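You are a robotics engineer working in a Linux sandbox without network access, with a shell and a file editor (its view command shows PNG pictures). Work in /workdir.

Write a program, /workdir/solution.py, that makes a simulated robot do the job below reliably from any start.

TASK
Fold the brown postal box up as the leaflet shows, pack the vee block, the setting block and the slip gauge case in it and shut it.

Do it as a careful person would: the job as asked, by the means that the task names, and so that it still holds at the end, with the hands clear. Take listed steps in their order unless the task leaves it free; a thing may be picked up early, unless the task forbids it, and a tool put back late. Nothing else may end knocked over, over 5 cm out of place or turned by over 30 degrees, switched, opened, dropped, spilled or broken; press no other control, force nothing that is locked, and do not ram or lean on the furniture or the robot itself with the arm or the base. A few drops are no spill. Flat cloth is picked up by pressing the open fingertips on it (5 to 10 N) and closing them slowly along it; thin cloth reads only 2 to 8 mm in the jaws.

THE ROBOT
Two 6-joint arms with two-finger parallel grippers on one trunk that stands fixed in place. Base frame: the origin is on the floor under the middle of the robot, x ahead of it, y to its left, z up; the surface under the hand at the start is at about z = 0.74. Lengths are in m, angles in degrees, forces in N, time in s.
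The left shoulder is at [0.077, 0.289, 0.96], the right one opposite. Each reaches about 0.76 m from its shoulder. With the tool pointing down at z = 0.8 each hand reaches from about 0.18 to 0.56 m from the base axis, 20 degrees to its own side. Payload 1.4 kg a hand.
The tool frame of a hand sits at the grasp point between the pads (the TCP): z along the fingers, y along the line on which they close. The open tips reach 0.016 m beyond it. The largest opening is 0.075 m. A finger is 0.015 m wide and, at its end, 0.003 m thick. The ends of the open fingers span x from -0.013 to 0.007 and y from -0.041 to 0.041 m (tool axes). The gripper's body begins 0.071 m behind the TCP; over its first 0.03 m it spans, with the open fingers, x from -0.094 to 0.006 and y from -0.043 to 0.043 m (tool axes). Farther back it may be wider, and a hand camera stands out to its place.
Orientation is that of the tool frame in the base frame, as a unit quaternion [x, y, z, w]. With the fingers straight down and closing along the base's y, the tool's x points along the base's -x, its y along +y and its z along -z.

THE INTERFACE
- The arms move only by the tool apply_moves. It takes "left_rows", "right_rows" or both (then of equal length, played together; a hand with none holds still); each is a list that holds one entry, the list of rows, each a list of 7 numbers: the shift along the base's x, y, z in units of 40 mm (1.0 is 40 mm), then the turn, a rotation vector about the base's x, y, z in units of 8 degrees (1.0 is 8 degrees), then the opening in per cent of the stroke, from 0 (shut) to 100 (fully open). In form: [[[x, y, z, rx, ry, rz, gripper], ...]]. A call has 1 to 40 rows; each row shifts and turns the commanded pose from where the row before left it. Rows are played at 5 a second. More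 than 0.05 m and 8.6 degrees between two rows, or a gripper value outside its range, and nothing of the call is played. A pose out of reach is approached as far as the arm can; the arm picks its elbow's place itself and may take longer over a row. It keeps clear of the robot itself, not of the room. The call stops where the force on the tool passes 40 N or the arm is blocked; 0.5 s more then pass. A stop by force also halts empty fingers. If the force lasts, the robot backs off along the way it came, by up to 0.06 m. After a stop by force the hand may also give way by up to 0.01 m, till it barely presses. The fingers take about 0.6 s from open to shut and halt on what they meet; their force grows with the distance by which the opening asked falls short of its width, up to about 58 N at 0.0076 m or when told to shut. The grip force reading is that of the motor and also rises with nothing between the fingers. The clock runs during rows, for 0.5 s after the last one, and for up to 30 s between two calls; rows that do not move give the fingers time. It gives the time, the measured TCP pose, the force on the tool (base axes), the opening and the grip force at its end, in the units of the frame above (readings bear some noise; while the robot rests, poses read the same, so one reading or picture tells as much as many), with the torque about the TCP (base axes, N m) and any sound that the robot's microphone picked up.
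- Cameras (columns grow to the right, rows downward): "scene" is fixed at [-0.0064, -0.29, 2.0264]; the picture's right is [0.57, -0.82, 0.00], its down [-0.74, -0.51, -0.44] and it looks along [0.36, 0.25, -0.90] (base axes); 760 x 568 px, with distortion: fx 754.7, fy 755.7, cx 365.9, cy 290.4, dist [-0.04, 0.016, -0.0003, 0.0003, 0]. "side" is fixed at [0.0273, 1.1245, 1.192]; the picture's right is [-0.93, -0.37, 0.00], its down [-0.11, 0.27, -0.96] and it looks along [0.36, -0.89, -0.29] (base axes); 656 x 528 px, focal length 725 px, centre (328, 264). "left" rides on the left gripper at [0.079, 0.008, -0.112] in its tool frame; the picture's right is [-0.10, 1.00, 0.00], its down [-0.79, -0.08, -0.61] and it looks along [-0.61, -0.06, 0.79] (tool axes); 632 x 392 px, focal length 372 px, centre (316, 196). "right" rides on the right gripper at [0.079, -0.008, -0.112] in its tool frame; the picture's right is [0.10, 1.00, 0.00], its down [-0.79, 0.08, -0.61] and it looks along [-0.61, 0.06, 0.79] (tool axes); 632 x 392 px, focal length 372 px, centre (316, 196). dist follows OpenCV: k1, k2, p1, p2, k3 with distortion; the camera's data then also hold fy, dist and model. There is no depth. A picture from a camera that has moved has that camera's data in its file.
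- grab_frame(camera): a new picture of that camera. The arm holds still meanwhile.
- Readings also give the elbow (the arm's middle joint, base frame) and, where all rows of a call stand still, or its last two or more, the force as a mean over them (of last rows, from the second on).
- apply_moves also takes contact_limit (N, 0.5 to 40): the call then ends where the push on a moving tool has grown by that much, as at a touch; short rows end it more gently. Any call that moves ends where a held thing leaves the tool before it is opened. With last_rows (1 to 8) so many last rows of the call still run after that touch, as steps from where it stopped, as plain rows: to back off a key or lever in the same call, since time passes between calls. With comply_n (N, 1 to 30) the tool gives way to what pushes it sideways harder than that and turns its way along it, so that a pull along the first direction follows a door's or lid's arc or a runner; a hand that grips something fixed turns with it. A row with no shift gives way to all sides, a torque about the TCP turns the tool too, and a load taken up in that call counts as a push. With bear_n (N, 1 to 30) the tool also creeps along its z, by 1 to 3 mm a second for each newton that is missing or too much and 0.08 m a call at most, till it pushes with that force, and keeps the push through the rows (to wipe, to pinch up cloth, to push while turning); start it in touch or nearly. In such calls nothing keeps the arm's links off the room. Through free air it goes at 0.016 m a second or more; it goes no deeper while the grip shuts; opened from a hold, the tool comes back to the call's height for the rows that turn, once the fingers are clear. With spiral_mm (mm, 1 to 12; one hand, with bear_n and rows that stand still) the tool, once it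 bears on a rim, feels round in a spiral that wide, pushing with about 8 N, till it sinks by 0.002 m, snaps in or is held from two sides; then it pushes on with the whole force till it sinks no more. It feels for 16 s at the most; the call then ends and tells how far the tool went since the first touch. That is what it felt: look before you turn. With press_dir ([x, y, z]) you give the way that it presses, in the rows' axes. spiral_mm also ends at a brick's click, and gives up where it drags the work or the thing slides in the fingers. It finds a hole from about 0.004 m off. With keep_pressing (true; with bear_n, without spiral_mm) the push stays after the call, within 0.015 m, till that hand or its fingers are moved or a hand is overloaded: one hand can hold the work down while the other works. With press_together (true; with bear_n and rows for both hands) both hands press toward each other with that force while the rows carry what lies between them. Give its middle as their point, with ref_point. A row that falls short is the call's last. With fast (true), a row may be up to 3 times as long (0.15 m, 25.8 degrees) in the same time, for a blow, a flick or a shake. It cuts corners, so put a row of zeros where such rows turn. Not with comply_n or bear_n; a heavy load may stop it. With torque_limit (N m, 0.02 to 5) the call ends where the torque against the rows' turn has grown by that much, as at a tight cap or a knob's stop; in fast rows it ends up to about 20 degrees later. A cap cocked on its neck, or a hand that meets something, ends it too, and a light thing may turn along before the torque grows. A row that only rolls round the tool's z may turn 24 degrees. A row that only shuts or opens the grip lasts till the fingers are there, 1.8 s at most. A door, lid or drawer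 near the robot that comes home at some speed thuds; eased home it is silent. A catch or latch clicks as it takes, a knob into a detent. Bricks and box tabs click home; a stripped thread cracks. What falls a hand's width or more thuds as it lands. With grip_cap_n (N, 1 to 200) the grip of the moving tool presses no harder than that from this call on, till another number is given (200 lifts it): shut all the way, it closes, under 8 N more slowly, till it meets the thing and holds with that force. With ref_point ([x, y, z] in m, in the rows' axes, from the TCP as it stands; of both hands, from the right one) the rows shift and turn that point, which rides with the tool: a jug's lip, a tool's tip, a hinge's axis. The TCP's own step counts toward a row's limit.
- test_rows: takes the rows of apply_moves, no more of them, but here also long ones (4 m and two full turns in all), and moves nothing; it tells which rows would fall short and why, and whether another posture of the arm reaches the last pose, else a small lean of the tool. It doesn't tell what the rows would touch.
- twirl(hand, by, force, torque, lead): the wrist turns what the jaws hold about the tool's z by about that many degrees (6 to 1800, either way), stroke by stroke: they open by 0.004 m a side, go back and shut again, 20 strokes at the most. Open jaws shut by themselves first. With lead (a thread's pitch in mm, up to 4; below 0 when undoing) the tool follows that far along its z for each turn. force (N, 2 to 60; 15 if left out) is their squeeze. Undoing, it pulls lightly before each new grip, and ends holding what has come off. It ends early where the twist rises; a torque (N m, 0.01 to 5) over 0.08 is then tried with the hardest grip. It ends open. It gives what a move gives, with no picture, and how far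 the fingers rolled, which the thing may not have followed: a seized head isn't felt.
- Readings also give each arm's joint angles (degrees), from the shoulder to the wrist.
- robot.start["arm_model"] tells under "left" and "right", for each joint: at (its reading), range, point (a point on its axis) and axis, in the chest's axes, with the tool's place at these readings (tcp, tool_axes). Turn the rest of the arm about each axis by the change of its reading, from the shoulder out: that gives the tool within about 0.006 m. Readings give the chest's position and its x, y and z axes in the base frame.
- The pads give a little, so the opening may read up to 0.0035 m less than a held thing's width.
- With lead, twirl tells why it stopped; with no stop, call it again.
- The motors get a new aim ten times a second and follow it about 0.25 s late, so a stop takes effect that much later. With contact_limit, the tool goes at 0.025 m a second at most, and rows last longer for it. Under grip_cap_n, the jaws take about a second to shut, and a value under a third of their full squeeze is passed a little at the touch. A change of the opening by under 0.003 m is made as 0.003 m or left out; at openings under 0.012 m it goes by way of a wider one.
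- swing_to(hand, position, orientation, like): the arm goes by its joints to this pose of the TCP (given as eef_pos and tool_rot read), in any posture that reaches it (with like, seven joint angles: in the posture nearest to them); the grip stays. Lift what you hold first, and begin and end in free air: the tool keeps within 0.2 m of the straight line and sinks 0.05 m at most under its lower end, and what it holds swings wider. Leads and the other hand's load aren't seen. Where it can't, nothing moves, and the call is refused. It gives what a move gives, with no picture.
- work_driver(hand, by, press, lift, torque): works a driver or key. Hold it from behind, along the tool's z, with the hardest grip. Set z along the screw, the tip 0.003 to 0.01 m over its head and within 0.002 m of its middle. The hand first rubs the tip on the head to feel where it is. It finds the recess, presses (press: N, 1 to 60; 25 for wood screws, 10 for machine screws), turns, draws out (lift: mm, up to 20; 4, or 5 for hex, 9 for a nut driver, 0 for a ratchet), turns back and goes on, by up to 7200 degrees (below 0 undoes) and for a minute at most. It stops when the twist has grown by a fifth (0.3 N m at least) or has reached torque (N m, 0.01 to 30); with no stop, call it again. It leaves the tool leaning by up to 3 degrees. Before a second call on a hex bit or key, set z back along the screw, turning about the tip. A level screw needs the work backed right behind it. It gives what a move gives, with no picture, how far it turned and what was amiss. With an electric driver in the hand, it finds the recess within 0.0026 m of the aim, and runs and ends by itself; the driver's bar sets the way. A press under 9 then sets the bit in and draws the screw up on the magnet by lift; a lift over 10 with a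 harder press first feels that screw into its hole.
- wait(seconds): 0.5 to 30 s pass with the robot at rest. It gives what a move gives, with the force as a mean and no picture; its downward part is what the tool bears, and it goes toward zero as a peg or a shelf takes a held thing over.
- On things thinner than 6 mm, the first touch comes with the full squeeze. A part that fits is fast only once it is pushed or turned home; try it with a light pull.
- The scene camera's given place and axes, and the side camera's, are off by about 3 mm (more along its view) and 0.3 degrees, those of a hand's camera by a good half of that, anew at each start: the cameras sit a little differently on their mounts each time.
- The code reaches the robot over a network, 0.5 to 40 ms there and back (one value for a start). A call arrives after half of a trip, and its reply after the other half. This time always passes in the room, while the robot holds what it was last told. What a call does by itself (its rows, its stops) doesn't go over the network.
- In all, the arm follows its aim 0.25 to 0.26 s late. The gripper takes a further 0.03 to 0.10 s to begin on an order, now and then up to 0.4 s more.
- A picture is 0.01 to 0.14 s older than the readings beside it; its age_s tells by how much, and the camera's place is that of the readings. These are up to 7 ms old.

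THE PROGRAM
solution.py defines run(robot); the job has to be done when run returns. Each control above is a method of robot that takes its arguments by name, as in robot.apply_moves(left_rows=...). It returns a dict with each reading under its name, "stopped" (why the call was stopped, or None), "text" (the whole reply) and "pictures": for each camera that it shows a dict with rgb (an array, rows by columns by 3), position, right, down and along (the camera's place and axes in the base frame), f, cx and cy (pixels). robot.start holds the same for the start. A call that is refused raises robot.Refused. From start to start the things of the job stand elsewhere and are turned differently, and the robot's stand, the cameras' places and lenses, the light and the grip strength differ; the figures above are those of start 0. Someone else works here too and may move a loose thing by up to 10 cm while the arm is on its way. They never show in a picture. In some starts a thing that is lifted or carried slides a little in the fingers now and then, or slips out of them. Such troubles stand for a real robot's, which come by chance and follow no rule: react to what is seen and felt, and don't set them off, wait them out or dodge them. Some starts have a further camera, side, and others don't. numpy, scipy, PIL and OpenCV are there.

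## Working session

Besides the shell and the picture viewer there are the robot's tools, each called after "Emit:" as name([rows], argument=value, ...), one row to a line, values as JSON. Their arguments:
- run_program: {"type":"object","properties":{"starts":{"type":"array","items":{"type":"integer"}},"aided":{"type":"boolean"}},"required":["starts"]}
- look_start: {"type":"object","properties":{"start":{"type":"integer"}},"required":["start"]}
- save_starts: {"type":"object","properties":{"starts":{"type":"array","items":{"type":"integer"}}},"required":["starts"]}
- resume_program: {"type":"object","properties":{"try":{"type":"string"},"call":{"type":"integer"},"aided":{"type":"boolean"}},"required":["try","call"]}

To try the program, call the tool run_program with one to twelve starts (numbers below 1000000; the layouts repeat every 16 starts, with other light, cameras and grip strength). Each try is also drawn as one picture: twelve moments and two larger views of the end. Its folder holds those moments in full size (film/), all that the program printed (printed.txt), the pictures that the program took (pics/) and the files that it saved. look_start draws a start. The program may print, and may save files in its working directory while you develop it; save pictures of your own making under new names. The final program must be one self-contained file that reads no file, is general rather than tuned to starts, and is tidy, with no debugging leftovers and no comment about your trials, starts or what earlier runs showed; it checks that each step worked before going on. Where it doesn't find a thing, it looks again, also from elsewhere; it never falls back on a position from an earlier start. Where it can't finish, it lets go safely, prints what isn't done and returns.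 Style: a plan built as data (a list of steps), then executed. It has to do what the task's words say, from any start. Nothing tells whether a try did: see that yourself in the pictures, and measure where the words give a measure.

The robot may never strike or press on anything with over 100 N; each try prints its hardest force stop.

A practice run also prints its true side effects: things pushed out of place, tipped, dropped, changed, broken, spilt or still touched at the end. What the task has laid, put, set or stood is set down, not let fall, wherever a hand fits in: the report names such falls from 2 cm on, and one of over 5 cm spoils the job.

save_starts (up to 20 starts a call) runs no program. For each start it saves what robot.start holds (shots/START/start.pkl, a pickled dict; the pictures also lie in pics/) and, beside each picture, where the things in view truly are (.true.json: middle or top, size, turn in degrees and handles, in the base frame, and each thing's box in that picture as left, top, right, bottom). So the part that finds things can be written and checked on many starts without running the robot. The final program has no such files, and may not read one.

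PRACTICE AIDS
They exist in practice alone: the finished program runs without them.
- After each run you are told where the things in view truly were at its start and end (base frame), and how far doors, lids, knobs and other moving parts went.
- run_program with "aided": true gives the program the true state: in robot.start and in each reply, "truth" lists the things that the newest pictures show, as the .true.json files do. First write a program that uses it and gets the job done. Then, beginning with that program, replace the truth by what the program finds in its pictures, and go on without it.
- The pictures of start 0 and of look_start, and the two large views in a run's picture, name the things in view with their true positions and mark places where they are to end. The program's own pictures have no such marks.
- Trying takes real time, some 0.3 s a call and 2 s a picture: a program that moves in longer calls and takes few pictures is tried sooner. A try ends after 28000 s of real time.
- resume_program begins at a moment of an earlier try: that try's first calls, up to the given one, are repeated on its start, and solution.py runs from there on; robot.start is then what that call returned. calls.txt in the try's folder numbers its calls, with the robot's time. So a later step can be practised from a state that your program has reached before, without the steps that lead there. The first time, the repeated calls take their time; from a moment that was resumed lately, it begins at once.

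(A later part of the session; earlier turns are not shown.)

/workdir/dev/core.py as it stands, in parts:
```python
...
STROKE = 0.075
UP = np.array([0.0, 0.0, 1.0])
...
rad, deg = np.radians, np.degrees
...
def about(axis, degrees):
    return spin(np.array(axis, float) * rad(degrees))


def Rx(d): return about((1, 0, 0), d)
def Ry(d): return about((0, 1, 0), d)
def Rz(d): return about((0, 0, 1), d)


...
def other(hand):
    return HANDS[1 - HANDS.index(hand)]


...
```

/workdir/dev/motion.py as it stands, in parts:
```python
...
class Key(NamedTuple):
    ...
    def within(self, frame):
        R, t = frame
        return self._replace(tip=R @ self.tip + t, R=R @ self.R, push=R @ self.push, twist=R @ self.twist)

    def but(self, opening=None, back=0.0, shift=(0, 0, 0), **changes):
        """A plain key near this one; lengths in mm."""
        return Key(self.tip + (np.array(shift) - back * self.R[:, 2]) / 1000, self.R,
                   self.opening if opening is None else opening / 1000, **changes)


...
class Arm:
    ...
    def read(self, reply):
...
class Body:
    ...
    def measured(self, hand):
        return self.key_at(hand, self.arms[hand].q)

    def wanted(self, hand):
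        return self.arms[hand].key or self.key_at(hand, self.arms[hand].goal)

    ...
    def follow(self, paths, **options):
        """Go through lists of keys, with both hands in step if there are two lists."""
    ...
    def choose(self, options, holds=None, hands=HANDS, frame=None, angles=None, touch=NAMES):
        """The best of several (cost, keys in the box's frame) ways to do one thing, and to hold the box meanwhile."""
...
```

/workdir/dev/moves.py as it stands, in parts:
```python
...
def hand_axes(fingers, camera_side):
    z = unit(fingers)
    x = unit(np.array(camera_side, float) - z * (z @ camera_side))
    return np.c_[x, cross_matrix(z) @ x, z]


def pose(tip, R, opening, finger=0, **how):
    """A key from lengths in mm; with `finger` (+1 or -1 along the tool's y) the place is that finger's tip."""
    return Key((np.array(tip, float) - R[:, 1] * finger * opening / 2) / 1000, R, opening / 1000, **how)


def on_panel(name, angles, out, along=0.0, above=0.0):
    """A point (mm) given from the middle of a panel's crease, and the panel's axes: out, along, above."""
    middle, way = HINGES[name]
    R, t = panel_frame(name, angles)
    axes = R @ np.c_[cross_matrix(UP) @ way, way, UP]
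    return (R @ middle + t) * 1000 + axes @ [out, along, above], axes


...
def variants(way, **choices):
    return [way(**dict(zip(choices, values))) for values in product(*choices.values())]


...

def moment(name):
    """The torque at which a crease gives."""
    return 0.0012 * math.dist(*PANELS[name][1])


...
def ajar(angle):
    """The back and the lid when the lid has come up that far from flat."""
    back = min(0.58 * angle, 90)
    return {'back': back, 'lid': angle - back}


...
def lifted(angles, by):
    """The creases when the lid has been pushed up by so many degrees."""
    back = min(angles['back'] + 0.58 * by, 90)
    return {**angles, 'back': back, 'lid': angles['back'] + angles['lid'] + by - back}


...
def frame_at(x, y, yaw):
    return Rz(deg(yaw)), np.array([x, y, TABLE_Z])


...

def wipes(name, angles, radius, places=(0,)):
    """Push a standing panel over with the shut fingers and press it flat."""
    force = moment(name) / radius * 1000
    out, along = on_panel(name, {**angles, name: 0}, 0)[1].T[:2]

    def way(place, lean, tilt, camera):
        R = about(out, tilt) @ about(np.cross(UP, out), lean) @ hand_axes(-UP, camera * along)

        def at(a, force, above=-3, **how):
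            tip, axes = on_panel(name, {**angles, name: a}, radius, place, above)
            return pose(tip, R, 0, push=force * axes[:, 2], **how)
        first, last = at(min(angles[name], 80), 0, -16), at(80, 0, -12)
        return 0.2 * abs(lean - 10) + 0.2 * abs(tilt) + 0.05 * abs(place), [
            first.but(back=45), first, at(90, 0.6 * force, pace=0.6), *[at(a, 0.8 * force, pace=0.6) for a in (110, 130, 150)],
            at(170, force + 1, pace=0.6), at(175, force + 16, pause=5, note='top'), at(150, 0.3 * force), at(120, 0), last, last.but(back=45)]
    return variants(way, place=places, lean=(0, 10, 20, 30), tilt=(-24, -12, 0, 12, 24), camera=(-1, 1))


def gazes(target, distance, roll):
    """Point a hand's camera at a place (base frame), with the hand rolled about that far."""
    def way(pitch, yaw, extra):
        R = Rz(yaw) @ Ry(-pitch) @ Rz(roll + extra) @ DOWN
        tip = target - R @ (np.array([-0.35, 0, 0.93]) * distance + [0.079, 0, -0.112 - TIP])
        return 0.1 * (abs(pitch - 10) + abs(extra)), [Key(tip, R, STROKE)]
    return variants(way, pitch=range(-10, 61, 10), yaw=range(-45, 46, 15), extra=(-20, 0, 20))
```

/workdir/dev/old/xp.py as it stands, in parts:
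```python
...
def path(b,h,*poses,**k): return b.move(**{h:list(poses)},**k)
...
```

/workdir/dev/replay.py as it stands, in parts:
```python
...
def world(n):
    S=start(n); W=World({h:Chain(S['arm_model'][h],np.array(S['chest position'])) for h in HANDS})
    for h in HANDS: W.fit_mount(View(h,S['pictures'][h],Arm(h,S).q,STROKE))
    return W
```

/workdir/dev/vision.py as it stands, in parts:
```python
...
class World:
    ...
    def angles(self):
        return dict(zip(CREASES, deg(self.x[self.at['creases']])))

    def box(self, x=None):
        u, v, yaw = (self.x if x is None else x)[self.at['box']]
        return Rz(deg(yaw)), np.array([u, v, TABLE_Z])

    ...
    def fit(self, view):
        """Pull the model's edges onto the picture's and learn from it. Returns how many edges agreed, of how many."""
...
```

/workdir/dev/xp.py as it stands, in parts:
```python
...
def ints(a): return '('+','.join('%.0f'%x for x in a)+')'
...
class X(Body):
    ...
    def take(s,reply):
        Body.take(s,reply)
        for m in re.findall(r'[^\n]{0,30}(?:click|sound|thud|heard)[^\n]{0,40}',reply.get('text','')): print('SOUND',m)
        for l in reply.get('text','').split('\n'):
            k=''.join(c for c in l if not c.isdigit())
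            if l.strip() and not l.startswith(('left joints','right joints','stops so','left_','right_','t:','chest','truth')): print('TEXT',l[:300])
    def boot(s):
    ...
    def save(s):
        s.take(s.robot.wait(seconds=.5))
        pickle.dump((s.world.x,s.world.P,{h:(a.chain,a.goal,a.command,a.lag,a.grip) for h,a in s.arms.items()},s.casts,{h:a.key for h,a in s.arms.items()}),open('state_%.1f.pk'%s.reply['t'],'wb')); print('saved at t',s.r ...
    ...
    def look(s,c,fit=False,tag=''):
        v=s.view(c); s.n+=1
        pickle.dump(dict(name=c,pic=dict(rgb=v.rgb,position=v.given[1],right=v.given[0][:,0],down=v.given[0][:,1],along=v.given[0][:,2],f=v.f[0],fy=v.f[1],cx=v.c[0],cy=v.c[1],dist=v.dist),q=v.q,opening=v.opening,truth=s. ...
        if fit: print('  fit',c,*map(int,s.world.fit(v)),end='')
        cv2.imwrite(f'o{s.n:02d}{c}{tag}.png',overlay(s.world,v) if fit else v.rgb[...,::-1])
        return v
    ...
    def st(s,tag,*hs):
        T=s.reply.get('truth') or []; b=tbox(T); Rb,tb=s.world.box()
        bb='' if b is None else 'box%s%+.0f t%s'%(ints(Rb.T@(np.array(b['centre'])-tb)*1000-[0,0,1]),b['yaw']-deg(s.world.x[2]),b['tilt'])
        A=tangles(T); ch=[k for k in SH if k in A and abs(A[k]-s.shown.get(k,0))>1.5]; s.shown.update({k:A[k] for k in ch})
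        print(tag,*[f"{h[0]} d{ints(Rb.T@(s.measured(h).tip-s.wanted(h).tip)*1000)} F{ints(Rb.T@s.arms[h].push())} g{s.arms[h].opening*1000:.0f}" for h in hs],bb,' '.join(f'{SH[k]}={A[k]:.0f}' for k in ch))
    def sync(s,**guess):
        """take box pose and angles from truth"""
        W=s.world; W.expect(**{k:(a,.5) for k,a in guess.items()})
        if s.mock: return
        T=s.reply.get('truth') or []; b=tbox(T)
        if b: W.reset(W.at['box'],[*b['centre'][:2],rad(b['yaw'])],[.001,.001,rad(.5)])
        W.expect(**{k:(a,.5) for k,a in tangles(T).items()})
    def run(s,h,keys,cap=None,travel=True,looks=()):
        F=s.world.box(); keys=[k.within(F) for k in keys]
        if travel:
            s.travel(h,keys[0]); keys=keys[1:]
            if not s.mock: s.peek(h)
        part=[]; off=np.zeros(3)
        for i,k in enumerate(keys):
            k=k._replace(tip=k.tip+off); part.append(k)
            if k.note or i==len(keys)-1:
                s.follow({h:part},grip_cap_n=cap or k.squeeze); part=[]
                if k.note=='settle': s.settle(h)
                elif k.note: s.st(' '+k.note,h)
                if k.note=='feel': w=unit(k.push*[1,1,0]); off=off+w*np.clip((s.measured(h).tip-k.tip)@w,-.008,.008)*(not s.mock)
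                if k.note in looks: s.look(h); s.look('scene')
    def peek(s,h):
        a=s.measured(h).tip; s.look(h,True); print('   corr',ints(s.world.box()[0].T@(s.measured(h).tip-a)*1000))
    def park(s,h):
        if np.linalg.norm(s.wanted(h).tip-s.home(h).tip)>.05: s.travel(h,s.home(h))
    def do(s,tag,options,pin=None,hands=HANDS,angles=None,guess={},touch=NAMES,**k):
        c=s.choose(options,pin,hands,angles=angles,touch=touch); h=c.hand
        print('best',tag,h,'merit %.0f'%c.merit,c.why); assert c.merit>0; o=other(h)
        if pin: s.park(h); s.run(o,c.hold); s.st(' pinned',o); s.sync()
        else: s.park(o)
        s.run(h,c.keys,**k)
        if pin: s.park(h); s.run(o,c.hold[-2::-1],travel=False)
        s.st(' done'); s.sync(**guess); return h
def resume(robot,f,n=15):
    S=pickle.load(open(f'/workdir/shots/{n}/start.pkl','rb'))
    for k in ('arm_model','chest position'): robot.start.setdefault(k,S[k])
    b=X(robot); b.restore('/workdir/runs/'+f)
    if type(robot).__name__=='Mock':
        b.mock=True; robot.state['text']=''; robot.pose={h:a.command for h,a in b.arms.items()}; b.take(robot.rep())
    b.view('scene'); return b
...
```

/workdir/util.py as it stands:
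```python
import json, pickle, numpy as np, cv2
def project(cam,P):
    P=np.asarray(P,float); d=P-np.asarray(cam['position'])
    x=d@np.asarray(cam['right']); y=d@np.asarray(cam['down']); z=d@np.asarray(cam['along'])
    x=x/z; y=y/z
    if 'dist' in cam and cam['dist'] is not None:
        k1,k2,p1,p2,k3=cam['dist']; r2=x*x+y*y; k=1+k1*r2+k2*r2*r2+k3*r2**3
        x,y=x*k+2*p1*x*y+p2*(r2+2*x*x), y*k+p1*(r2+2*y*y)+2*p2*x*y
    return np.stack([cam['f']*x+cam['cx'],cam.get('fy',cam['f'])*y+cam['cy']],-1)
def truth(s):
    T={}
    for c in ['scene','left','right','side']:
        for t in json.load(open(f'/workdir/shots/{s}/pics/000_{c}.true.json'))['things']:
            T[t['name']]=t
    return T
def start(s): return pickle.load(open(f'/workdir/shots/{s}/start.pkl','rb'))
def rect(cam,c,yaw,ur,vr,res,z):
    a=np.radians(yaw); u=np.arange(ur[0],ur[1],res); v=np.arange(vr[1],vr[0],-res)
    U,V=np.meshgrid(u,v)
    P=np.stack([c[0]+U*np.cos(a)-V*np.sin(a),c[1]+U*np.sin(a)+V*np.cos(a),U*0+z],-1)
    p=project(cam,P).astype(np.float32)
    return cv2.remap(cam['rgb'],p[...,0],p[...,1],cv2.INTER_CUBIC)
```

View /workdir/v/a.png

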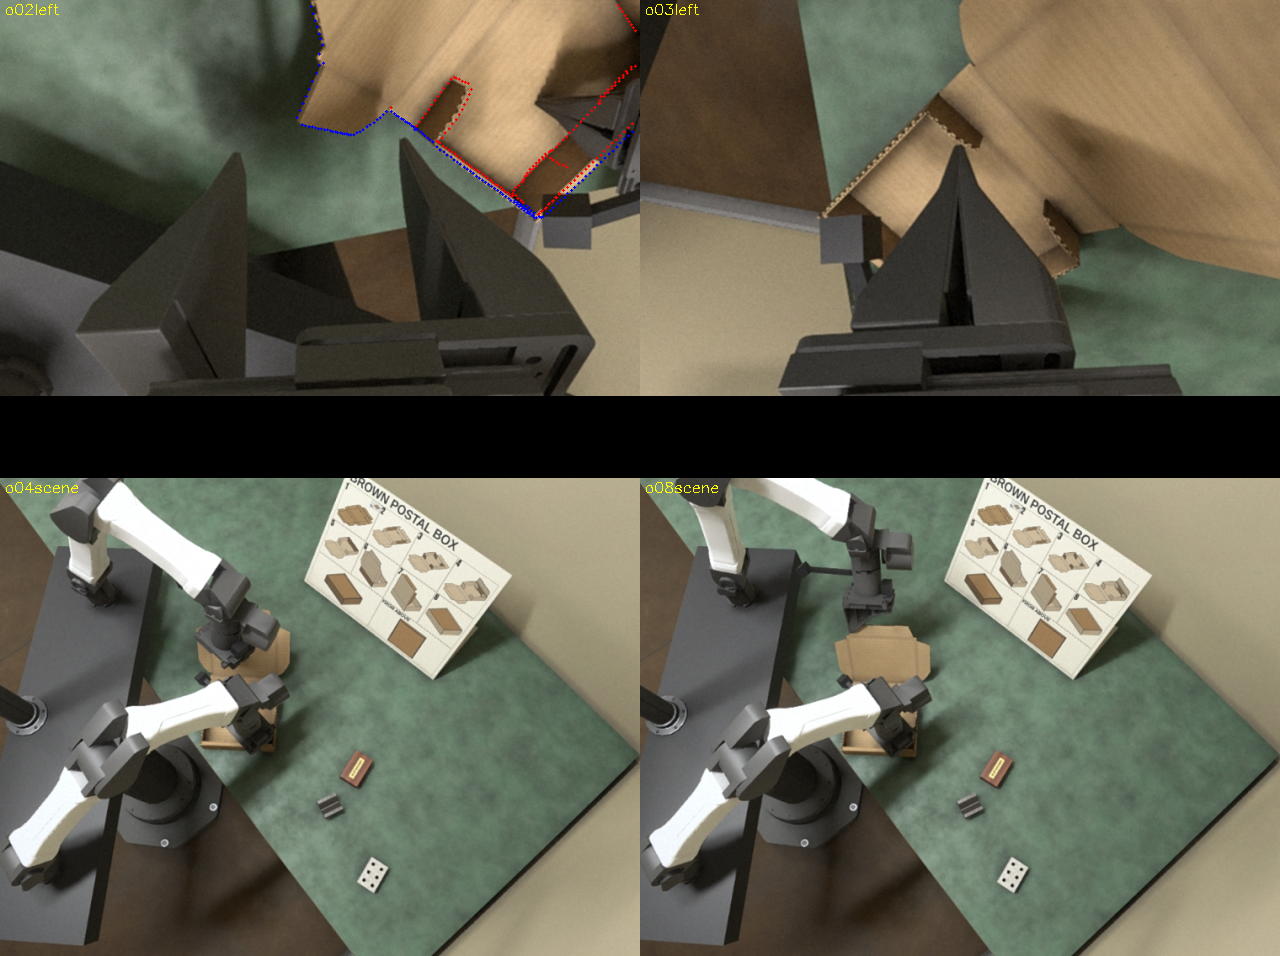

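```bash
cd /workdir
python3 - <<'E'
s=open('dev/moves.py').read()
a=s.index('def wipes('); b=s.index('def gazes(')
s=s[:a]+'''def rakes(name, angles, anchor, places):
    """Press one finger on the card inside a standing panel, close the other over the panel, and press it flat."""
    parent = PANELS[name][0]
    out, along = on_panel(name, {}, 0)[1].T[:2]
    raised = [{key: s * angles[key] for key in ('back', 'lid')} for s in ((1, 0.6, 0.3) if parent == 'lid' else (0,))]

    def way(place, tilt, camera):
        def at(lean, opening, down, state={}, above=1.5, **how):
            R = about(out, tilt) @ about(np.cross(UP, out), -lean) @ hand_axes(-UP, camera * along)
            tip = on_panel(name, state, -anchor, place, 1.5)[0] + (above - 1.5) * UP
            return pose(tip, R, opening, -np.sign(R[:, 1] @ out), push=-down * UP, **how)
        first, free = at(18, 75, 0, raised[0], 10), at(18, 70, 0, above=8, pause=1)
        stroke = [at(30, 45, 22, pace=0.3, note='45'), at(30, 28, 22, pace=0.2, note='28'), at(26, anchor - 19, 20, pace=0.3, note='in'),
                  at(6, anchor - 20, 16, above=4, pause=6, note='top'), at(26, anchor - 19, 18), at(24, 60, 16, pace=0.4, note='open')]
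        return 0.3 * abs(tilt) + 0.05 * abs(place), [
            first.but(shift=40 * UP), *[at(18, 75, 0, state, 6) for state in raised], at(18, 75, 0, above=6, note='settle'),
            at(18, 75, 0, above=0), at(18, 75, 18, note='anchored'), *stroke, *stroke, free,
            *[at(18, 70, 0, state, 8) for state in raised[::-1]], first.but(shift=40 * UP)]
    return variants(way, place=places, tilt=(-24, -12, 0, 12, 24), camera=(-1, 1))


'''+s[b:]
open('dev/moves.py','w').write(s)
s=open('dev/xp.py').read()
s=s.replace("if fit: print('  fit',c,*map(int,s.world.fit(v)),end='')","if fit: s.world.fit(v)")
s=s.replace("print('   corr',ints(s.world.box()[0].T@(s.measured(h).tip-a)*1000))","d=s.world.box()[0].T@(s.measured(h).tip-a)*1000\n        if abs(d).max()>2.5: print('   corr',ints(d))")
s=s.replace("for m in re.findall(r'[^\\n]{0,30}(?:click|sound|thud|heard)[^\\n]{0,40}',reply.get('text','')): print('SOUND',m)\n","pass\n")
open('dev/xp.py','w').write(s)
E
cat > solution.py <<'E'
import sys; sys.path.insert(0,'/workdir/dev')
from xp import *
def run(robot):
    b=resume(robot,'055_start15/state_757.0.pk'); A=b.world.angles; b.st('start')
    for n in ('wing-','wing+'):
        b.do('rake',rakes(n,A(),38,(0,)),guess={n:90},looks=('top',),angles=ajar(0)); b.save()
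E
python3 dev/mock.py 15 | grep -E "best|Error|Trouble|line"
```

```text
best rake left merit 109 joints
best rake left merit 116 box
```

Emit:
resume_program(try="055_start15", call=370, aided=true)

```text
start 15: the program ran to its end; ended at 826 s after 45 calls; force stops 0; side effects: none; picture: runs/056_start15/film.png
truly, at the start (base frame, m): brown postal box middle [0.428, 0.008, 0.741], turned -45.0 degrees; vee block middle [0.608, -0.138, 0.752], turned -61.0 degrees; brown postal box inside top [0.429, 0.009, 0.743], turned -45.0 degrees; setting block middle [0.703, -0.279, 0.75], turned 60.0 degrees; slip gauge case middle [0.664, -0.053, 0.751], turned 60.0 degrees; brown postal box left side middle [0.357, 0.08, 0.741], turned to 0.0 degrees (shut 90.0, open 0.0); brown postal box left front ear middle [0.292, 0.015, 0.741], turned to 0.0 degrees (shut 90.0, open 0.0); brown postal box inner wall middle [0.332, -0.087, 0.741], turned to -0.0 degrees (shut 90.0, open 0.0); brown postal box right front ear middle [0.434, -0.128, 0.741], turned to 0.0 degrees (shut 90.0, open 0.0); brown postal box left back ear middle [0.422, 0.143, 0.741], turned to 0.0 degrees (shut 90.0, open 0.0); brown postal box wall top middle [0.348, -0.071, 0.741], turned to -0.0 degrees (shut 90.0, open 0.0); brown postal box front wall middle [0.364, -0.056, 0.741], turned to -0.0 degrees (shut 90.0, open 0.0); brown postal box back wall middle [0.493, 0.072, 0.741], turned to -0.0 degrees (shut 90.0, open 0.0); brown postal box right side middle [0.499, -0.063, 0.741], turned to 0.0 degrees (shut 90.0, open 0.0); brown postal box left lid wing middle [0.491, 0.199, 0.741], turned to 0.0 degrees (shut 90.0, open 0.0); brown postal box lid middle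 [0.554, 0.132, 0.741], turned to -0.0 degrees (shut 90.0, open 0.0)
truly, at the end (base frame, m): brown postal box middle [0.396, 0.056, 0.741], turned -10.0 degrees; vee block middle [0.608, -0.138, 0.752], turned -61.0 degrees; brown postal box inside top [0.397, 0.057, 0.743], turned -10.0 degrees; setting block middle [0.703, -0.279, 0.75], turned 60.0 degrees; slip gauge case middle [0.664, -0.053, 0.751], turned 60.0 degrees; brown postal box right lid wing middle [0.499, 0.201, 0.797], turned to 96.3 degrees (shut 90.0, open 0.0); brown postal box lid flap middle [0.434, 0.266, 0.831], turned to 93.7 degrees (shut 90.0, open 0.0); brown postal box lid middle [0.425, 0.219, 0.784], turned to 19.2 degrees (shut 90.0, open 0.0); brown postal box right back ear middle [0.467, 0.114, 0.76], turned to 85.7 degrees (shut 90.0, open 0.0); brown postal box left lid wing middle [0.351, 0.227, 0.797], turned to 100.3 degrees (shut 90.0, open 0.0); brown postal box back wall middle [0.412, 0.145, 0.745], turned to 12.0 degrees (shut 90.0, open 0.0); brown postal box left back ear middle [0.35, 0.134, 0.76], turned to 87.7 degrees (shut 90.0, open 0.0); brown postal box right side middle [0.476, 0.042, 0.761], turned to 91.1 degrees (shut 90.0, open 0.0); brown postal box left side middle [0.316, 0.07, 0.761], turned to 91.2 degrees (shut 90.0, open 0.0); brown postal box wall top middle [0.384, -0.012, 0.78], turned to 89.3 degrees (shut 90.0, open 0.0); brown postal box inner wall middle [0.385, -0.008, 0.761], turned to 89.6 degrees (shut 90.0, open 0.0)
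truly, parts that move: brown postal box left side turns from 90 (shut) to 0 (open) degrees: 0 at the start, 0 to 91.3 on the way, 91.2 at the end; brown postal box left front ear turns from 90 (shut) to 0 (open) degrees: 0 at the start, 0 to 0 on the way, 0 at the end; brown postal box inner wall turns from 90 (shut) to 0 (open) degrees: -0 at the start, -0 to 89.6 on the way, 89.6 at the end; brown postal box right front ear turns from 90 (shut) to 0 (open) degrees: 0 at the start, 0 to 0 on the way, 0 at the end; brown postal box left back ear turns from 90 (shut) to 0 (open) degrees: 0 at the start, 0 to 88.2 on the way, 87.7 at the end; brown postal box wall top turns from 90 (shut) to 0 (open) degrees: -0 at the start, -0 to 89.4 on the way, 89.3 at the end; brown postal box front wall turns from 90 (shut) to 0 (open) degrees: -0 at the start, -0 to 89.2 on the way, 89.2 at the end; brown postal box back wall turns from 90 (shut) to 0 (open) degrees: -0 at the start, -0 to 50 on the way, 12 at the end
start box(0,0,0)+0 t0 s-=91 s+=91 be-=88 be+=86 fr=89 tp=89 in=90 bk=16 lid=28 w-=76 w+=62
best rake left merit 109 joints
 anchored l d(3,0,-2) F(-1,0,-17) g74 box(1,13,49)-0 t31 bk=13 lid=18 fl=94
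 45 l d(4,3,-3) F(-2,-0,-22) g43 box(1,13,49)-0 t31 w-=107
 28 l d(3,3,-3) F(-1,0,-21) g27 box(1,13,49)-0 t31 w-=141
 in l d(2,3,-2) F(-2,0,-19) g18 box(1,13,49)-0 t31 w-=160
 top l d(-0,1,-4) F(-1,1,-13) g19 box(1,13,49)-0 t31 w-=172
 open l d(2,2,-2) F(-1,0,-15) g59 box(1,13,49)-0 t31 w-=96
 45 l d(2,3,-2) F(-1,0,-21) g44 box(-0,13,49)-0 t31 w-=104
 28 l d(1,3,-2) F(-1,0,-21) g27 box(-0,13,49)-0 t31 w-=140
 in l d(1,3,-2) F(-1,0,-19) g18 box(-0,13,49)-0 t31 w-=160
 top l d(-1,1,-4) F(-1,1,-13) g18 box(-0,13,49)-0 t31 w-=172
 open l d(1,2,-2) F(-1,0,-15) g59 box(-0,13,49)-0 t31 w-=100
 done box(-2,2,0)-2 t0 
saved at t 793.8
best rake left merit 116 box
 anchored l d(-10,1,-5) F(-1,0,-18) g73 box(0,13,49)-0 t31 
 45 l d(-8,1,-5) F(-1,-0,-23) g44 box(0,13,49)-0 t31 w+=94
 28 l d(-7,1,-4) F(-1,0,-22) g27 box(0,13,49)-0 t31 w+=127
 in l d(-2,2,-2) F(-2,0,-19) g19 box(-1,13,49)+1 t31 w+=146
 top l d(0,2,-5) F(-2,0,-14) g19 box(-1,13,49)+1 t31 w+=168
 open l d(-2,2,-3) F(-1,0,-16) g60 box(-1,13,49)+1 t31 w+=91
 45 l d(-6,2,-4) F(-2,0,-22) g46 box(-1,13,49)+1 t31 
 28 l d(-6,2,-4) F(-1,0,-22) g27 box(-1,13,49)+1 t31 w+=123
 in l d(-2,1,-2) F(-2,0,-19) g18 box(-1,13,49)+1 t31 w+=148
 top l d(1,2,-5) F(-2,0,-14) g18 box(-1,13,49)+1 t31 w+=168
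 open l d(-1,3,-3) F(-1,0,-15) g60 box(-1,13,49)+1 t31 w+=96
 done box(-7,6,0)-5 t0 
saved at t 826.2
```

```bash
cd /workdir
python3 - <<'E'
s=open('dev/moves.py').read()
s=s.replace('def gazes(','''def packs(frame, grasps, slots):
    """Take a thing (its frame in the box's frame) across one of its (turn, width) and set it down on a slot."""
    def way(grasp, camera, lean, slot, flip):
        turn, width = grasp
        R = Ry(camera * lean) @ hand_axes(-UP, (camera, 0, 0))
        low = pose((8 * R[0, 2], 0, 4 + 6 * abs(R[0, 2])), R, 0)
        start, end = (frame[0] @ Rz(turn), frame[1]), (Rz(flip), np.array([*slot, 3]) / 1000)
        take = [low.but(STROKE * 1000, shift=60 * UP), low.but(width + 24, shift=25 * UP, note='settle'), low.but(width + 24),
                low.but(0, pause=4, note='grip'), low.but(0, shift=50 * UP, pace=0.7, note='up')]
        put = [low.but(0, shift=47 * UP, note='over'), low.but(0, push=-2 * UP, pace=0.5, pause=1, note='down'),
               low.but(width + 8, pause=3, note='free'), low.but(width + 8, shift=60 * UP)]
        return 0.15 * abs(lean - 5), [key.within(start) for key in take] + [key.within(end) for key in put]
    return variants(way, grasp=grasps, camera=(-1, 1), lean=range(-20, 46, 5), slot=slots, flip=(0, 180))


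def shuts(angles):
    """Carry the lid over with the shut fingers behind its edge, let the flap in, and press the lid home."""
    def way(camera, tilt, lean, place):
        def at(state, out, gap, share=0.0, push=(0, 0), **how):
            R = Rx(-lean * share) @ Ry(tilt) @ hand_axes(-UP, (camera, 0, 0))
            return pose(on_panel('lid', state, out, place, -gap)[0], R, 0, push=np.array([0.0, *push]), **how)

        def hook(state, gap, **how):
            key = at(state, 135, 1.5, 1, **how)
            return key._replace(tip=key.tip + 0.014 * key.R[:, 2] + [0, gap / 1000, 0])
        now = angles['back'] + angles['lid']
        first, home = hook(angles, 22), {'back': 90, 'lid': 90}
        return 0.3 * abs(tilt) + 0.1 * (30 - lean) + 0.05 * abs(place), [
            first.but(back=40), first, *[hook(lifted(angles, by), 5, push=(-1, 0), note='h') for by in np.linspace(0, 80 - now, 4)],
            *[at({'back': back, 'lid': lid}, 112, 4, share, (0, -1), note='s', pace=0.7) for back, lid, share in (
                (58, 45, 0.7), (68, 58, 0.4), (72, 72, 0), (74, 86, 0), (76, 96, 0), (78, 101, 0))],
            at(home, 112, 1.5, 0, (-5, -8), note='drag'), at(home, 112, 1.5, 0, (-9, -18), pause=2, note='top'),
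            at(home, 112, 1.5, note='ease'), at(home, 112, 60)]
    return variants(way, camera=(-1, 1), tilt=(-24, -12, 0, 12, 24), lean=(10, 20, 30), place=(-30, 0, 30))


def gazes(''')
open('dev/moves.py','w').write(s)
s=open('dev/xp.py').read()
s+='''GR={'slip gauge case':([(0,44)],[(0,38)]),'setting block':([(0,40)],[(-32,-21)]),'vee block':([(0,45),(90,40)],[(38,-21)])}
def item(b,n,T):
    t=[t for t in T if t['name']==n][0]; Rb,tb=b.world.box(); R,p=frame_at(*t['centre'][:2],rad(t['yaw'])); return Rb.T@R,Rb.T@(p-tb)
'''
open('dev/xp.py','w').write(s)
E
cat > solution.py <<'E'
import sys; sys.path[:0]=['/workdir/dev','/workdir']
from xp import *
from util import truth
def run(robot):
    b=resume(robot,'056_start15/state_826.2.pk'); A=b.world.angles; b.st('start')
    T=list(truth(15).values())
    for n in GR:
        try: b.do('pack '+n,packs(item(b,n,T),*GR[n]),touch=())
        except AssertionError: pass
    b.save()
    b.do('shut',shuts(A()),looks=('top',),angles=ajar(0)); b.save()
E
python3 dev/mock.py 15 | grep -E "best|Error|Trouble|line"; python3 -c "
from util import *
for k,t in truth(15).items():
    if 'box' not in k: print(t)"; tail -1 runs/056_start15/calls.txt
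```

```text
best pack slip gauge case right merit -33 joints
best pack setting block right merit -67 joints
best pack vee block right merit 113 joints
best shut left merit 114 joints
{'name': 'vee block', 'centre': [0.608, -0.138, 0.752], 'size': [0.04, 0.045, 0.025], 'yaw': -61.0, 'tilt': 0, 'foot_top_z': [0.74, 0.765], 'box': [315, 259, 342, 280]}
{'name': 'setting block', 'centre': [0.703, -0.279, 0.75], 'size': [0.06, 0.04, 0.02], 'yaw': 60.0, 'tilt': 0, 'foot_top_z': [0.74, 0.76], 'box': [290, 230, 323, 250]}
{'name': 'slip gauge case', 'centre': [0.664, -0.053, 0.751], 'size': [0.072, 0.044, 0.022], 'yaw': 60.0, 'tilt': 0, 'foot_top_z': [0.74, 0.762], 'box': [263, 270, 308, 299]}
415 826.2 s wait
```

```bash
cd /workdir && sed -i "s/'setting block':(\[(0,40)\]/'setting block':([(0,40),(90,60)]/" dev/xp.py && python3 - <<'E'
s=open('dev/moves.py').read()
s=s.replace("(Rz(flip), np.array([*slot, 3]) / 1000)","(Rz(flip + turn * (width > 50)), np.array([*slot, 3]) / 1000)").replace("width + 24","min(width + 24, 75)")
open('dev/moves.py','w').write(s)
E
python3 dev/mock.py 15 | grep -E "best|Error|Trouble|line"
```

```text
best pack slip gauge case right merit -33 joints
best pack setting block right merit -3 fingers
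best pack vee block right merit 113 joints
best shut left merit 114 joints
```

```bash
cd /workdir && sed -i "s/\[(-32,-21)\]/[(-32,-21),(-24,-10),(-20,10)]/" dev/xp.py && python3 dev/mock.py 15 | grep -E "best|Error|Trouble|line"
```

```text
best pack slip gauge case right merit -33 joints
best pack setting block right merit 100 joints
best pack vee block right merit 113 joints
best shut left merit 114 joints
```

Emit:
resume_program(try="056_start15", call=415, aided=true)

```text
start 15: the program ran to its end; ended at 907 s after 46 calls; force stops 0; side effects: none; picture: runs/057_start15/film.png
truly, at the start (base frame, m): brown postal box middle [0.428, 0.008, 0.741], turned -45.0 degrees; vee block middle [0.608, -0.138, 0.752], turned -61.0 degrees; brown postal box inside top [0.429, 0.009, 0.743], turned -45.0 degrees; setting block middle [0.703, -0.279, 0.75], turned 60.0 degrees; slip gauge case middle [0.664, -0.053, 0.751], turned 60.0 degrees; brown postal box left side middle [0.357, 0.08, 0.741], turned to 0.0 degrees (shut 90.0, open 0.0); brown postal box left front ear middle [0.292, 0.015, 0.741], turned to 0.0 degrees (shut 90.0, open 0.0); brown postal box inner wall middle [0.332, -0.087, 0.741], turned to -0.0 degrees (shut 90.0, open 0.0); brown postal box right front ear middle [0.434, -0.128, 0.741], turned to 0.0 degrees (shut 90.0, open 0.0); brown postal box left back ear middle [0.422, 0.143, 0.741], turned to 0.0 degrees (shut 90.0, open 0.0); brown postal box wall top middle [0.348, -0.071, 0.741], turned to -0.0 degrees (shut 90.0, open 0.0); brown postal box front wall middle [0.364, -0.056, 0.741], turned to -0.0 degrees (shut 90.0, open 0.0); brown postal box back wall middle [0.493, 0.072, 0.741], turned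 to -0.0 degrees (shut 90.0, open 0.0); brown postal box right side middle [0.499, -0.063, 0.741], turned to 0.0 degrees (shut 90.0, open 0.0); brown postal box left lid wing middle [0.491, 0.199, 0.741], turned to 0.0 degrees (shut 90.0, open 0.0); brown postal box lid middle [0.554, 0.132, 0.741], turned to -0.0 degrees (shut 90.0, open 0.0)
truly, at the end (base frame, m): brown postal box middle [0.35, 0.129, 0.741], turned -24.0 degrees; vee block middle [0.428, 0.03, 0.752], turned -99.0 degrees; brown postal box inside top [0.351, 0.131, 0.743], turned -24.0 degrees; setting block middle [0.666, -0.371, 0.75], turned 62.0 degrees; slip gauge case middle [0.664, -0.053, 0.751], turned 60.0 degrees; brown postal box wall top middle [0.322, 0.066, 0.78], turned to 89.3 degrees (shut 90.0, open 0.0); brown postal box inner wall middle [0.324, 0.07, 0.761], turned to 89.7 degrees (shut 90.0, open 0.0); brown postal box front wall middle [0.321, 0.063, 0.761], turned to 89.2 degrees (shut 90.0, open 0.0); brown postal box left side middle [0.276, 0.162, 0.761], turned to 91.2 degrees (shut 90.0, open 0.0); brown postal box right side middle [0.424, 0.097, 0.761], turned to 91.1 degrees (shut 90.0, open 0.0); brown postal box left back ear middle [0.323, 0.216, 0.76], turned to 87.7 degrees (shut 90.0, open 0.0); brown postal box right back ear middle [0.432, 0.169, 0.76], turned to 85.7 degrees (shut 90.0, open 0.0); brown postal box back wall middle [0.386, 0.212, 0.747], turned to 15.9 degrees (shut 90.0, open 0.0); brown postal box lid middle [0.412, 0.272, 0.798], turned to 27.9 degrees (shut 90.0, open 0.0); brown postal box left lid wing middle [0.341, 0.295, 0.81], turned to 100.2 degrees (shut 90.0, open 0.0); brown postal box right lid wing middle [0.478, 0.235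, 0.81], turned to 96.3 degrees (shut 90.0, open 0.0)
truly, parts that move: brown postal box left side turns from 90 (shut) to 0 (open) degrees: 0 at the start, 0 to 91.2 on the way, 91.2 at the end; brown postal box left front ear turns from 90 (shut) to 0 (open) degrees: 0 at the start, 0 to 89.5 on the way, 89.5 at the end; brown postal box inner wall turns from 90 (shut) to 0 (open) degrees: -0 at the start, -0 to 89.7 on the way, 89.7 at the end; brown postal box right front ear turns from 90 (shut) to 0 (open) degrees: 0 at the start, 0 to 0 on the way, 0 at the end; brown postal box left back ear turns from 90 (shut) to 0 (open) degrees: 0 at the start, 0 to 87.8 on the way, 87.7 at the end; brown postal box wall top turns from 90 (shut) to 0 (open) degrees: -0 at the start, -0 to 89.3 on the way, 89.3 at the end; brown postal box front wall turns from 90 (shut) to 0 (open) degrees: -0 at the start, -0 to 89.2 on the way, 89.2 at the end; brown postal box back wall turns from 90 (shut) to 0 (open) degrees: -0 at the start, -0 to 17.6 on the way, 15.9 at the end
start box(0,0,0)+0 t0 s-=91 s+=91 be-=88 be+=86 tp=89 in=90 bk=12 lid=19 fl=94 w-=100 w+=96
best pack slip gauge case right merit -33 joints
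best pack setting block right merit 100 joints
 grip r d(-1,2,-1) F(-1,0,0) g0 box(0,0,0)+0 t0 fr=89
 up r d(-2,1,-5) F(-2,-0,1) g0 box(0,0,0)+0 t0 
 over r d(-3,-0,-2) F(-0,-1,1) g0 box(0,0,0)+0 t0 
 down r d(-6,-5,-4) F(-0,0,-2) g0 box(3,5,0)+0 t0 
 free r d(-3,2,2) F(-0,-0,-0) g68 box(6,5,0)+0 t0 
 done box(6,5,0)+0 t0 
best pack vee block right merit 113 joints
 grip r d(-1,-1,-4) F(-1,-0,1) g40 box(0,0,0)+0 t0 
 up r d(-11,-5,-19) F(-0,-0,4) g40 box(0,0,0)+0 t0 
 over r d(-12,-6,-14) F(0,0,3) g40 box(-58,76,1)-13 t1 
 down r d(-13,-7,-6) F(1,1,-2) g40 box(-60,77,0)-14 t0 lid=21
 free r d(-4,1,0) F(0,0,-0) g48 box(-60,77,0)-14 t0 
 done box(-60,77,0)-14 t0 
saved at t 879.1
best shut left merit 110 joints
 h l d(-3,-7,-0) F(0,0,-0) g0 box(0,-3,0)-0 t0 
 h l d(-3,-6,1) F(0,0,-1) g0 box(-0,-10,0)-0 t0 bk=18 lid=28
 h l d(-3,-4,1) F(0,-0,-1) g0 box(1,-19,0)-0 t0 bk=16
 h l d(-3,-5,2) F(1,-0,-1) g0 box(1,-19,0)-0 t0 
 s l d(-3,1,-2) F(0,0,-0) g0 box(1,-19,0)-0 t0 
 s l d(-3,1,-1) F(0,-0,-1) g0 box(1,-19,0)-0 t0 
 s l d(-5,1,-2) F(0,-0,-0) g0 box(1,-19,0)-0 t0 
 s l d(-6,2,-2) F(1,-0,-0) g0 box(1,-19,0)-0 t0 
 s l d(-7,3,-3) F(1,-0,-0) g0 box(1,-19,0)-0 t0 
 s l d(-6,3,-3) F(1,-0,-0) g0 box(1,-19,0)-0 t0 
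 drag l d(-18,-22,-14) F(0,0,0) g0 box(1,-19,0)-0 t0 
 top l d(-37,-38,-28) F(0,-0,0) g0 box(1,-19,0)-0 t0 
 ease l d(-2,2,2) F(0,0,-1) g0 box(1,-19,0)-0 t0 
 done box(1,-19,0)-0 t0 
saved at t 907.0
```

```bash
cd /workdir
python3 - <<'E'
s=open('dev/moves.py').read()
s=s.replace("key.tip + 0.014 * key.R[:, 2]","key.tip + 0.024 * key.R[:, 2]").replace("hook(lifted(angles, by), 5,","hook(lifted(angles, by), 0,")
s=s.replace('def moment(','''def stops():
    """Stand the open fingers on the table before the front wall, so that the box can't slide forwards."""
    def way(place, lean, tilt, camera):
        down = pose((place, -81, 0), Rx(lean) @ Ry(tilt) @ hand_axes(-UP, camera), 40 * abs(camera[1]), push=-8 * UP)
        return 0.1 * lean + 0.3 * abs(tilt) + 0.1 * abs(place) + 3 * abs(camera[0]), [down.but(shift=(0, -10, 55)), down.but(shift=(0, -3, 4)), down]
    return variants(way, place=(-20, 0, 20), lean=(10, 20, 30, 40), tilt=(-12, 0, 12), camera=((0, 1, 0), (1, 0, 0), (-1, 0, 0)))


def moment(''')
s=s.replace("*[at({'back': back, 'lid': lid}, 112, 4, share, (0, -1), note='s', pace=0.7) for back, lid, share in (\n                (58, 45, 0.7), (68, 58, 0.4), (72, 72, 0), (74, 86, 0), (76, 96, 0), (78, 101, 0))],\n            at(home, 112, 1.5, 0, (-5, -8), note='drag'), at(home, 112, 1.5, 0, (-9, -18), pause=2, note='top'),\n            at(home, 112, 1.5, note='ease'), at(home, 112, 60)]",
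"*[at({'back': back, 'lid': lid}, 95, 4, 0.6, (0, -1), note='s', pace=0.7) for back, lid in (\n                (58, 45), (68, 58), (72, 72), (74, 86), (76, 96), (78, 101))],\n            at(home, 95, 1.5, 0.6, (-5, -8), note='drag'), at(home, 95, 1.5, 0.6, (-9, -18), pause=2, note='top'),\n            at(home, 95, 1.5, 0.6, note='ease'), at(home, 95, 60, 0.6)]")
open('dev/moves.py','w').write(s)
E
cat > solution.py <<'E'
import sys; sys.path[:0]=['/workdir/dev','/workdir']
from xp import *
def run(robot):
    b=resume(robot,'057_start15/state_907.0.pk'); A=b.world.angles; b.st('start')
    b.do('shut',shuts(A()),stops(),looks=('top',),angles=ajar(0)); b.save()
E
python3 dev/mock.py 15 | grep -E "best|Error|Trouble|line"; tail -1 runs/057_start15/calls.txt
```

```text
best shut left merit 103 joints 18 pin 19
461 907.0 s wait
```

Emit:
resume_program(try="057_start15", call=461, aided=true)

```text
start 15: the program crashed; ended at 931 s after 17 calls; force stops 1, the hardest at 42 N; side effects: post box front is still touched; post box lid is still touched; picture: runs/058_start15/film.png
truly, at the start (base frame, m): brown postal box middle [0.428, 0.008, 0.741], turned -45.0 degrees; vee block middle [0.608, -0.138, 0.752], turned -61.0 degrees; brown postal box inside top [0.429, 0.009, 0.743], turned -45.0 degrees; setting block middle [0.703, -0.279, 0.75], turned 60.0 degrees; slip gauge case middle [0.664, -0.053, 0.751], turned 60.0 degrees; brown postal box left side middle [0.357, 0.08, 0.741], turned to 0.0 degrees (shut 90.0, open 0.0); brown postal box left front ear middle [0.292, 0.015, 0.741], turned to 0.0 degrees (shut 90.0, open 0.0); brown postal box inner wall middle [0.332, -0.087, 0.741], turned to -0.0 degrees (shut 90.0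, open 0.0); brown postal box right front ear middle [0.434, -0.128, 0.741], turned to 0.0 degrees (shut 90.0, open 0.0); brown postal box left back ear middle [0.422, 0.143, 0.741], turned to 0.0 degrees (shut 90.0, open 0.0); brown postal box wall top middle [0.348, -0.071, 0.741], turned to -0.0 degrees (shut 90.0, open 0.0); brown postal box front wall middle [0.364, -0.056, 0.741], turned to -0.0 degrees (shut 90.0, open 0.0); brown postal box back wall middle [0.493, 0.072, 0.741], turned to -0.0 degrees (shut 90.0, open 0.0); brown postal box right side middle [0.499, -0.063, 0.741], turned to 0.0 degrees (shut 90.0, open 0.0); brown postal box left lid wing middle [0.491, 0.199, 0.741], turned to 0.0 degrees (shut 90.0, open 0.0); brown postal box lid middle [0.554, 0.132, 0.741], turned to -0.0 degrees (shut 90.0, open 0.0)
truly, at the end (base frame, m): brown postal box middle [0.337, 0.117, 0.741], turned -16.0 degrees; vee block middle [0.428, 0.03, 0.752], turned -99.0 degrees; brown postal box inside top [0.338, 0.119, 0.743], turned -16.0 degrees; setting block middle [0.666, -0.371, 0.75], turned 62.0 degrees; slip gauge case middle [0.664, -0.053, 0.751], turned 60.0 degrees; brown postal box front wall middle [0.317, 0.048, 0.761], turned to 89.2 degrees (shut 90.0, open 0.0); brown postal box inner wall middle [0.319, 0.055, 0.761], turned to 89.7 degrees (shut 90.0, open 0.0); brown postal box wall top middle [0.318, 0.051, 0.78], turned to 89.3 degrees (shut 90.0, open 0.0); brown postal box lid middle [0.35, 0.159, 0.825], turned to 67.6 degrees (shut 90.0, open 0.0); brown postal box lid flap middle [0.334, 0.106, 0.864], turned to 93.7 degrees (shut 90.0, open 0.0); brown postal box left lid wing middle [0.275, 0.168, 0.818], turned to 100.2 degrees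 (shut 90.0, open 0.0); brown postal box left back ear middle [0.3, 0.199, 0.76], turned to 90.0 degrees (shut 90.0, open 0.0); brown postal box back wall middle [0.36, 0.194, 0.759], turned to 64.3 degrees (shut 90.0, open 0.0); brown postal box right lid wing middle [0.418, 0.126, 0.818], turned to 100.4 degrees (shut 90.0, open 0.0); brown postal box right side middle [0.415, 0.094, 0.761], turned to 92.1 degrees (shut 90.0, open 0.0); brown postal box left side middle [0.259, 0.14, 0.761], turned to 91.2 degrees (shut 90.0, open 0.0)
truly, parts that move: brown postal box left side turns from 90 (shut) to 0 (open) degrees: 0 at the start, 0 to 91.2 on the way, 91.2 at the end; brown postal box left front ear turns from 90 (shut) to 0 (open) degrees: 0 at the start, 0 to 0 on the way, 0 at the end; brown postal box inner wall turns from 90 (shut) to 0 (open) degrees: -0 at the start, -0 to 89.7 on the way, 89.7 at the end; brown postal box right front ear turns from 90 (shut) to 0 (open) degrees: 0 at the start, 0 to 0 on the way, 0 at the end; brown postal box left back ear turns from 90 (shut) to 0 (open) degrees: 0 at the start, 0 to 97 on the way, 90 at the end; brown postal box wall top turns from 90 (shut) to 0 (open) degrees: -0 at the start, -0 to 89.3 on the way, 89.3 at the end; brown postal box front wall turns from 90 (shut) to 0 (open) degrees: -0 at the start, -0 to 89.2 on the way, 89.2 at the end; brown postal box back wall turns from 90 (shut) to 0 (open) degrees: -0 at the start, -0 to 64.3 on the way, 64.3 at the end
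start box(0,0,0)+0 t0 s-=91 s+=91 be-=88 be+=86 fr=89 tp=89 in=90 bk=16 lid=28 w-=100 w+=96
best shut left merit 103 joints 18 pin 19
 pinned r d(-6,-9,-2) F(-0,1,-9) g0 box(1,-1,0)-0 t0 fl=94
 h l d(-4,-5,2) F(0,-0,-1) g0 box(1,-8,0)+1 t0 
 h l d(-3,-5,2) F(0,-0,-1) g0 box(2,-16,1)+1 t0 bk=21 lid=32
 h l d(-4,-4,2) F(0,-0,-1) g0 box(2,-16,1)+1 t0 bk=27 lid=38
 h l d(-3,-3,2) F(0,-0,-1) g0 box(2,-16,1)+1 t0 bk=33 lid=45
 s l d(-3,4,0) F(0,-1,-1) g0 box(-3,-17,5)+4 t4 bk=40 lid=50
 s l d(-4,6,-1) F(0,-1,-2) g0 box(-4,-16,3)+6 t2 bk=53 lid=61
 s l d(-5,12,4) F(1,-3,-6) g0 box(-7,-17,0)+8 t0 be-=90 bk=58 lid=70
 s l d(-3,27,19) F(3,-6,-18) g0 box(-7,-17,0)+8 t0 be-=94 bk=61
 s l d(-6,31,33) F(5,-8,-30) g0 box(-7,-17,0)+8 t0 be-=97 bk=62 w+=99
TEXT stopped in row 2 (left hand): the force on the tool passed its limit at 42 N (the readings are from after the stop); the commanded pose is now the measured one
Traceback (most recent call last):
  File "solution.py", line 5, in run
    b.do('shut',shuts(A()),stops(),looks=('top',),angles=ajar(0)); b.save()
    ~~~~^^^^^^^^^^^^^^^^^^^^^^^^^^^^^^^^^^^^^^^^^^^^^^^^^^^^^^^^^
  File "/workdir/dev/xp.py", line 81, in do
    s.run(h,c.keys,**k)
    ~~~~~^^^^^^^^^^^^^^
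  File "/workdir/dev/xp.py", line 66, in run
    s.follow({h:part},grip_cap_n=cap or k.squeeze); part=[]
    ~~~~~~~~^^^^^^^^^^^^^^^^^^^^^^^^^^^^^^^^^^^^^^
  File "/workdir/dev/motion.py", line 203, in follow
    self.play(ways, **options)
    ~~~~~~~~~^^^^^^^^^^^^^^^^^
  File "/workdir/dev/motion.py", line 181, in play
    raise Trouble(stopped)
core.Trouble: stopped in row 2 (left hand): the force on the tool passed its limit at 42 N (the readings are from after the stop); the commanded pose is now the measured one
```

```bash
cd /workdir
python3 - <<'E'
s=open('dev/moves.py').read()
a=s.index("            *[at({'back': back, 'lid': lid}, 95"); b=s.index("    return variants(way, camera=(-1, 1), tilt=(-24, -12, 0, 12, 24), lean=(10, 20, 30)")
s=s[:a]+'''            *[at({'back': back, 'lid': lid}, out, 4, share, push, note=note, pace=0.6) for back, lid, out, share, push, note in (
                (45, 50, 95, 1, (-1, 0), 's'), (56, 58, 85, 1, (-2, 0), 's'), (72, 45, 32, 1, (-4, -1), 'sync'), (90, 40, 30, 1, (-5, -3), 's'),
                (90, 58, 30, 0.8, (-5, -4), 's'), (90, 75, 32, 0.6, (-4, -6), 's'), (90, 88, 34, 0.5, (-3, -8), 's'), (90, 90, 34, 0.5, (-3, -16), 'top'))]]
'''+s[b:]
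s=s.replace("lean=(10, 20, 30), place=(-30, 0, 30))","lean=(22, 30), place=(-30, 0, 30))").replace("push=(-1, 0), note='h')","push=(-1, 0))")
s=s.replace("0.1 * lean + 0.3 * abs(tilt) + 0.1 * abs(place) + 3","0.4 * lean + 0.3 * abs(tilt) + 0.1 * abs(place) + 3").replace("down.but(shift=(0, -3, 4)), down]","down.but(shift=(0, -3, 4)), down.but(shift=(0, 3, -2)), down]").replace("lean=(10, 20, 30, 40), tilt=(-12, 0, 12)","lean=(0, 10, 20, 30), tilt=(-12, 0, 12)")
open('dev/moves.py','w').write(s)
s=open('dev/xp.py').read()
s=s.replace("                if k.note in looks:","                if k.note=='sync': s.sync(); off=s.world.box()[1]-F[1]\n                if k.note in looks:")
open('dev/xp.py','w').write(s)
E
cat > solution.py <<'E'
import sys; sys.path[:0]=['/workdir/dev','/workdir']
from xp import *
def run(robot):
    b=resume(robot,'057_start15/state_907.0.pk'); A=b.world.angles; b.st('start')
    c=b.choose(shuts(A()),stops(),angles=ajar(0)); h=c.hand; o=other(h); print('best',c.merit,c.why)
    b.park(h); b.run(o,c.hold); b.run(h,c.keys,looks=('top',)); b.sync(back=90,lid=90); b.save()
    b.follow({o:[b.wanted(o).but(shift=(0,0,1)),b.wanted(o).but(back=60)]})
    b.follow({h:[b.wanted(h).but(),b.wanted(h).but(shift=(0,0,6),pace=.2)]}); b.st('eased',h)
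E
python3 dev/mock.py 15 | grep -E "best|Error|Trouble|line"
```

```text
best 96.43855758020896 joints 13 pin 12
```

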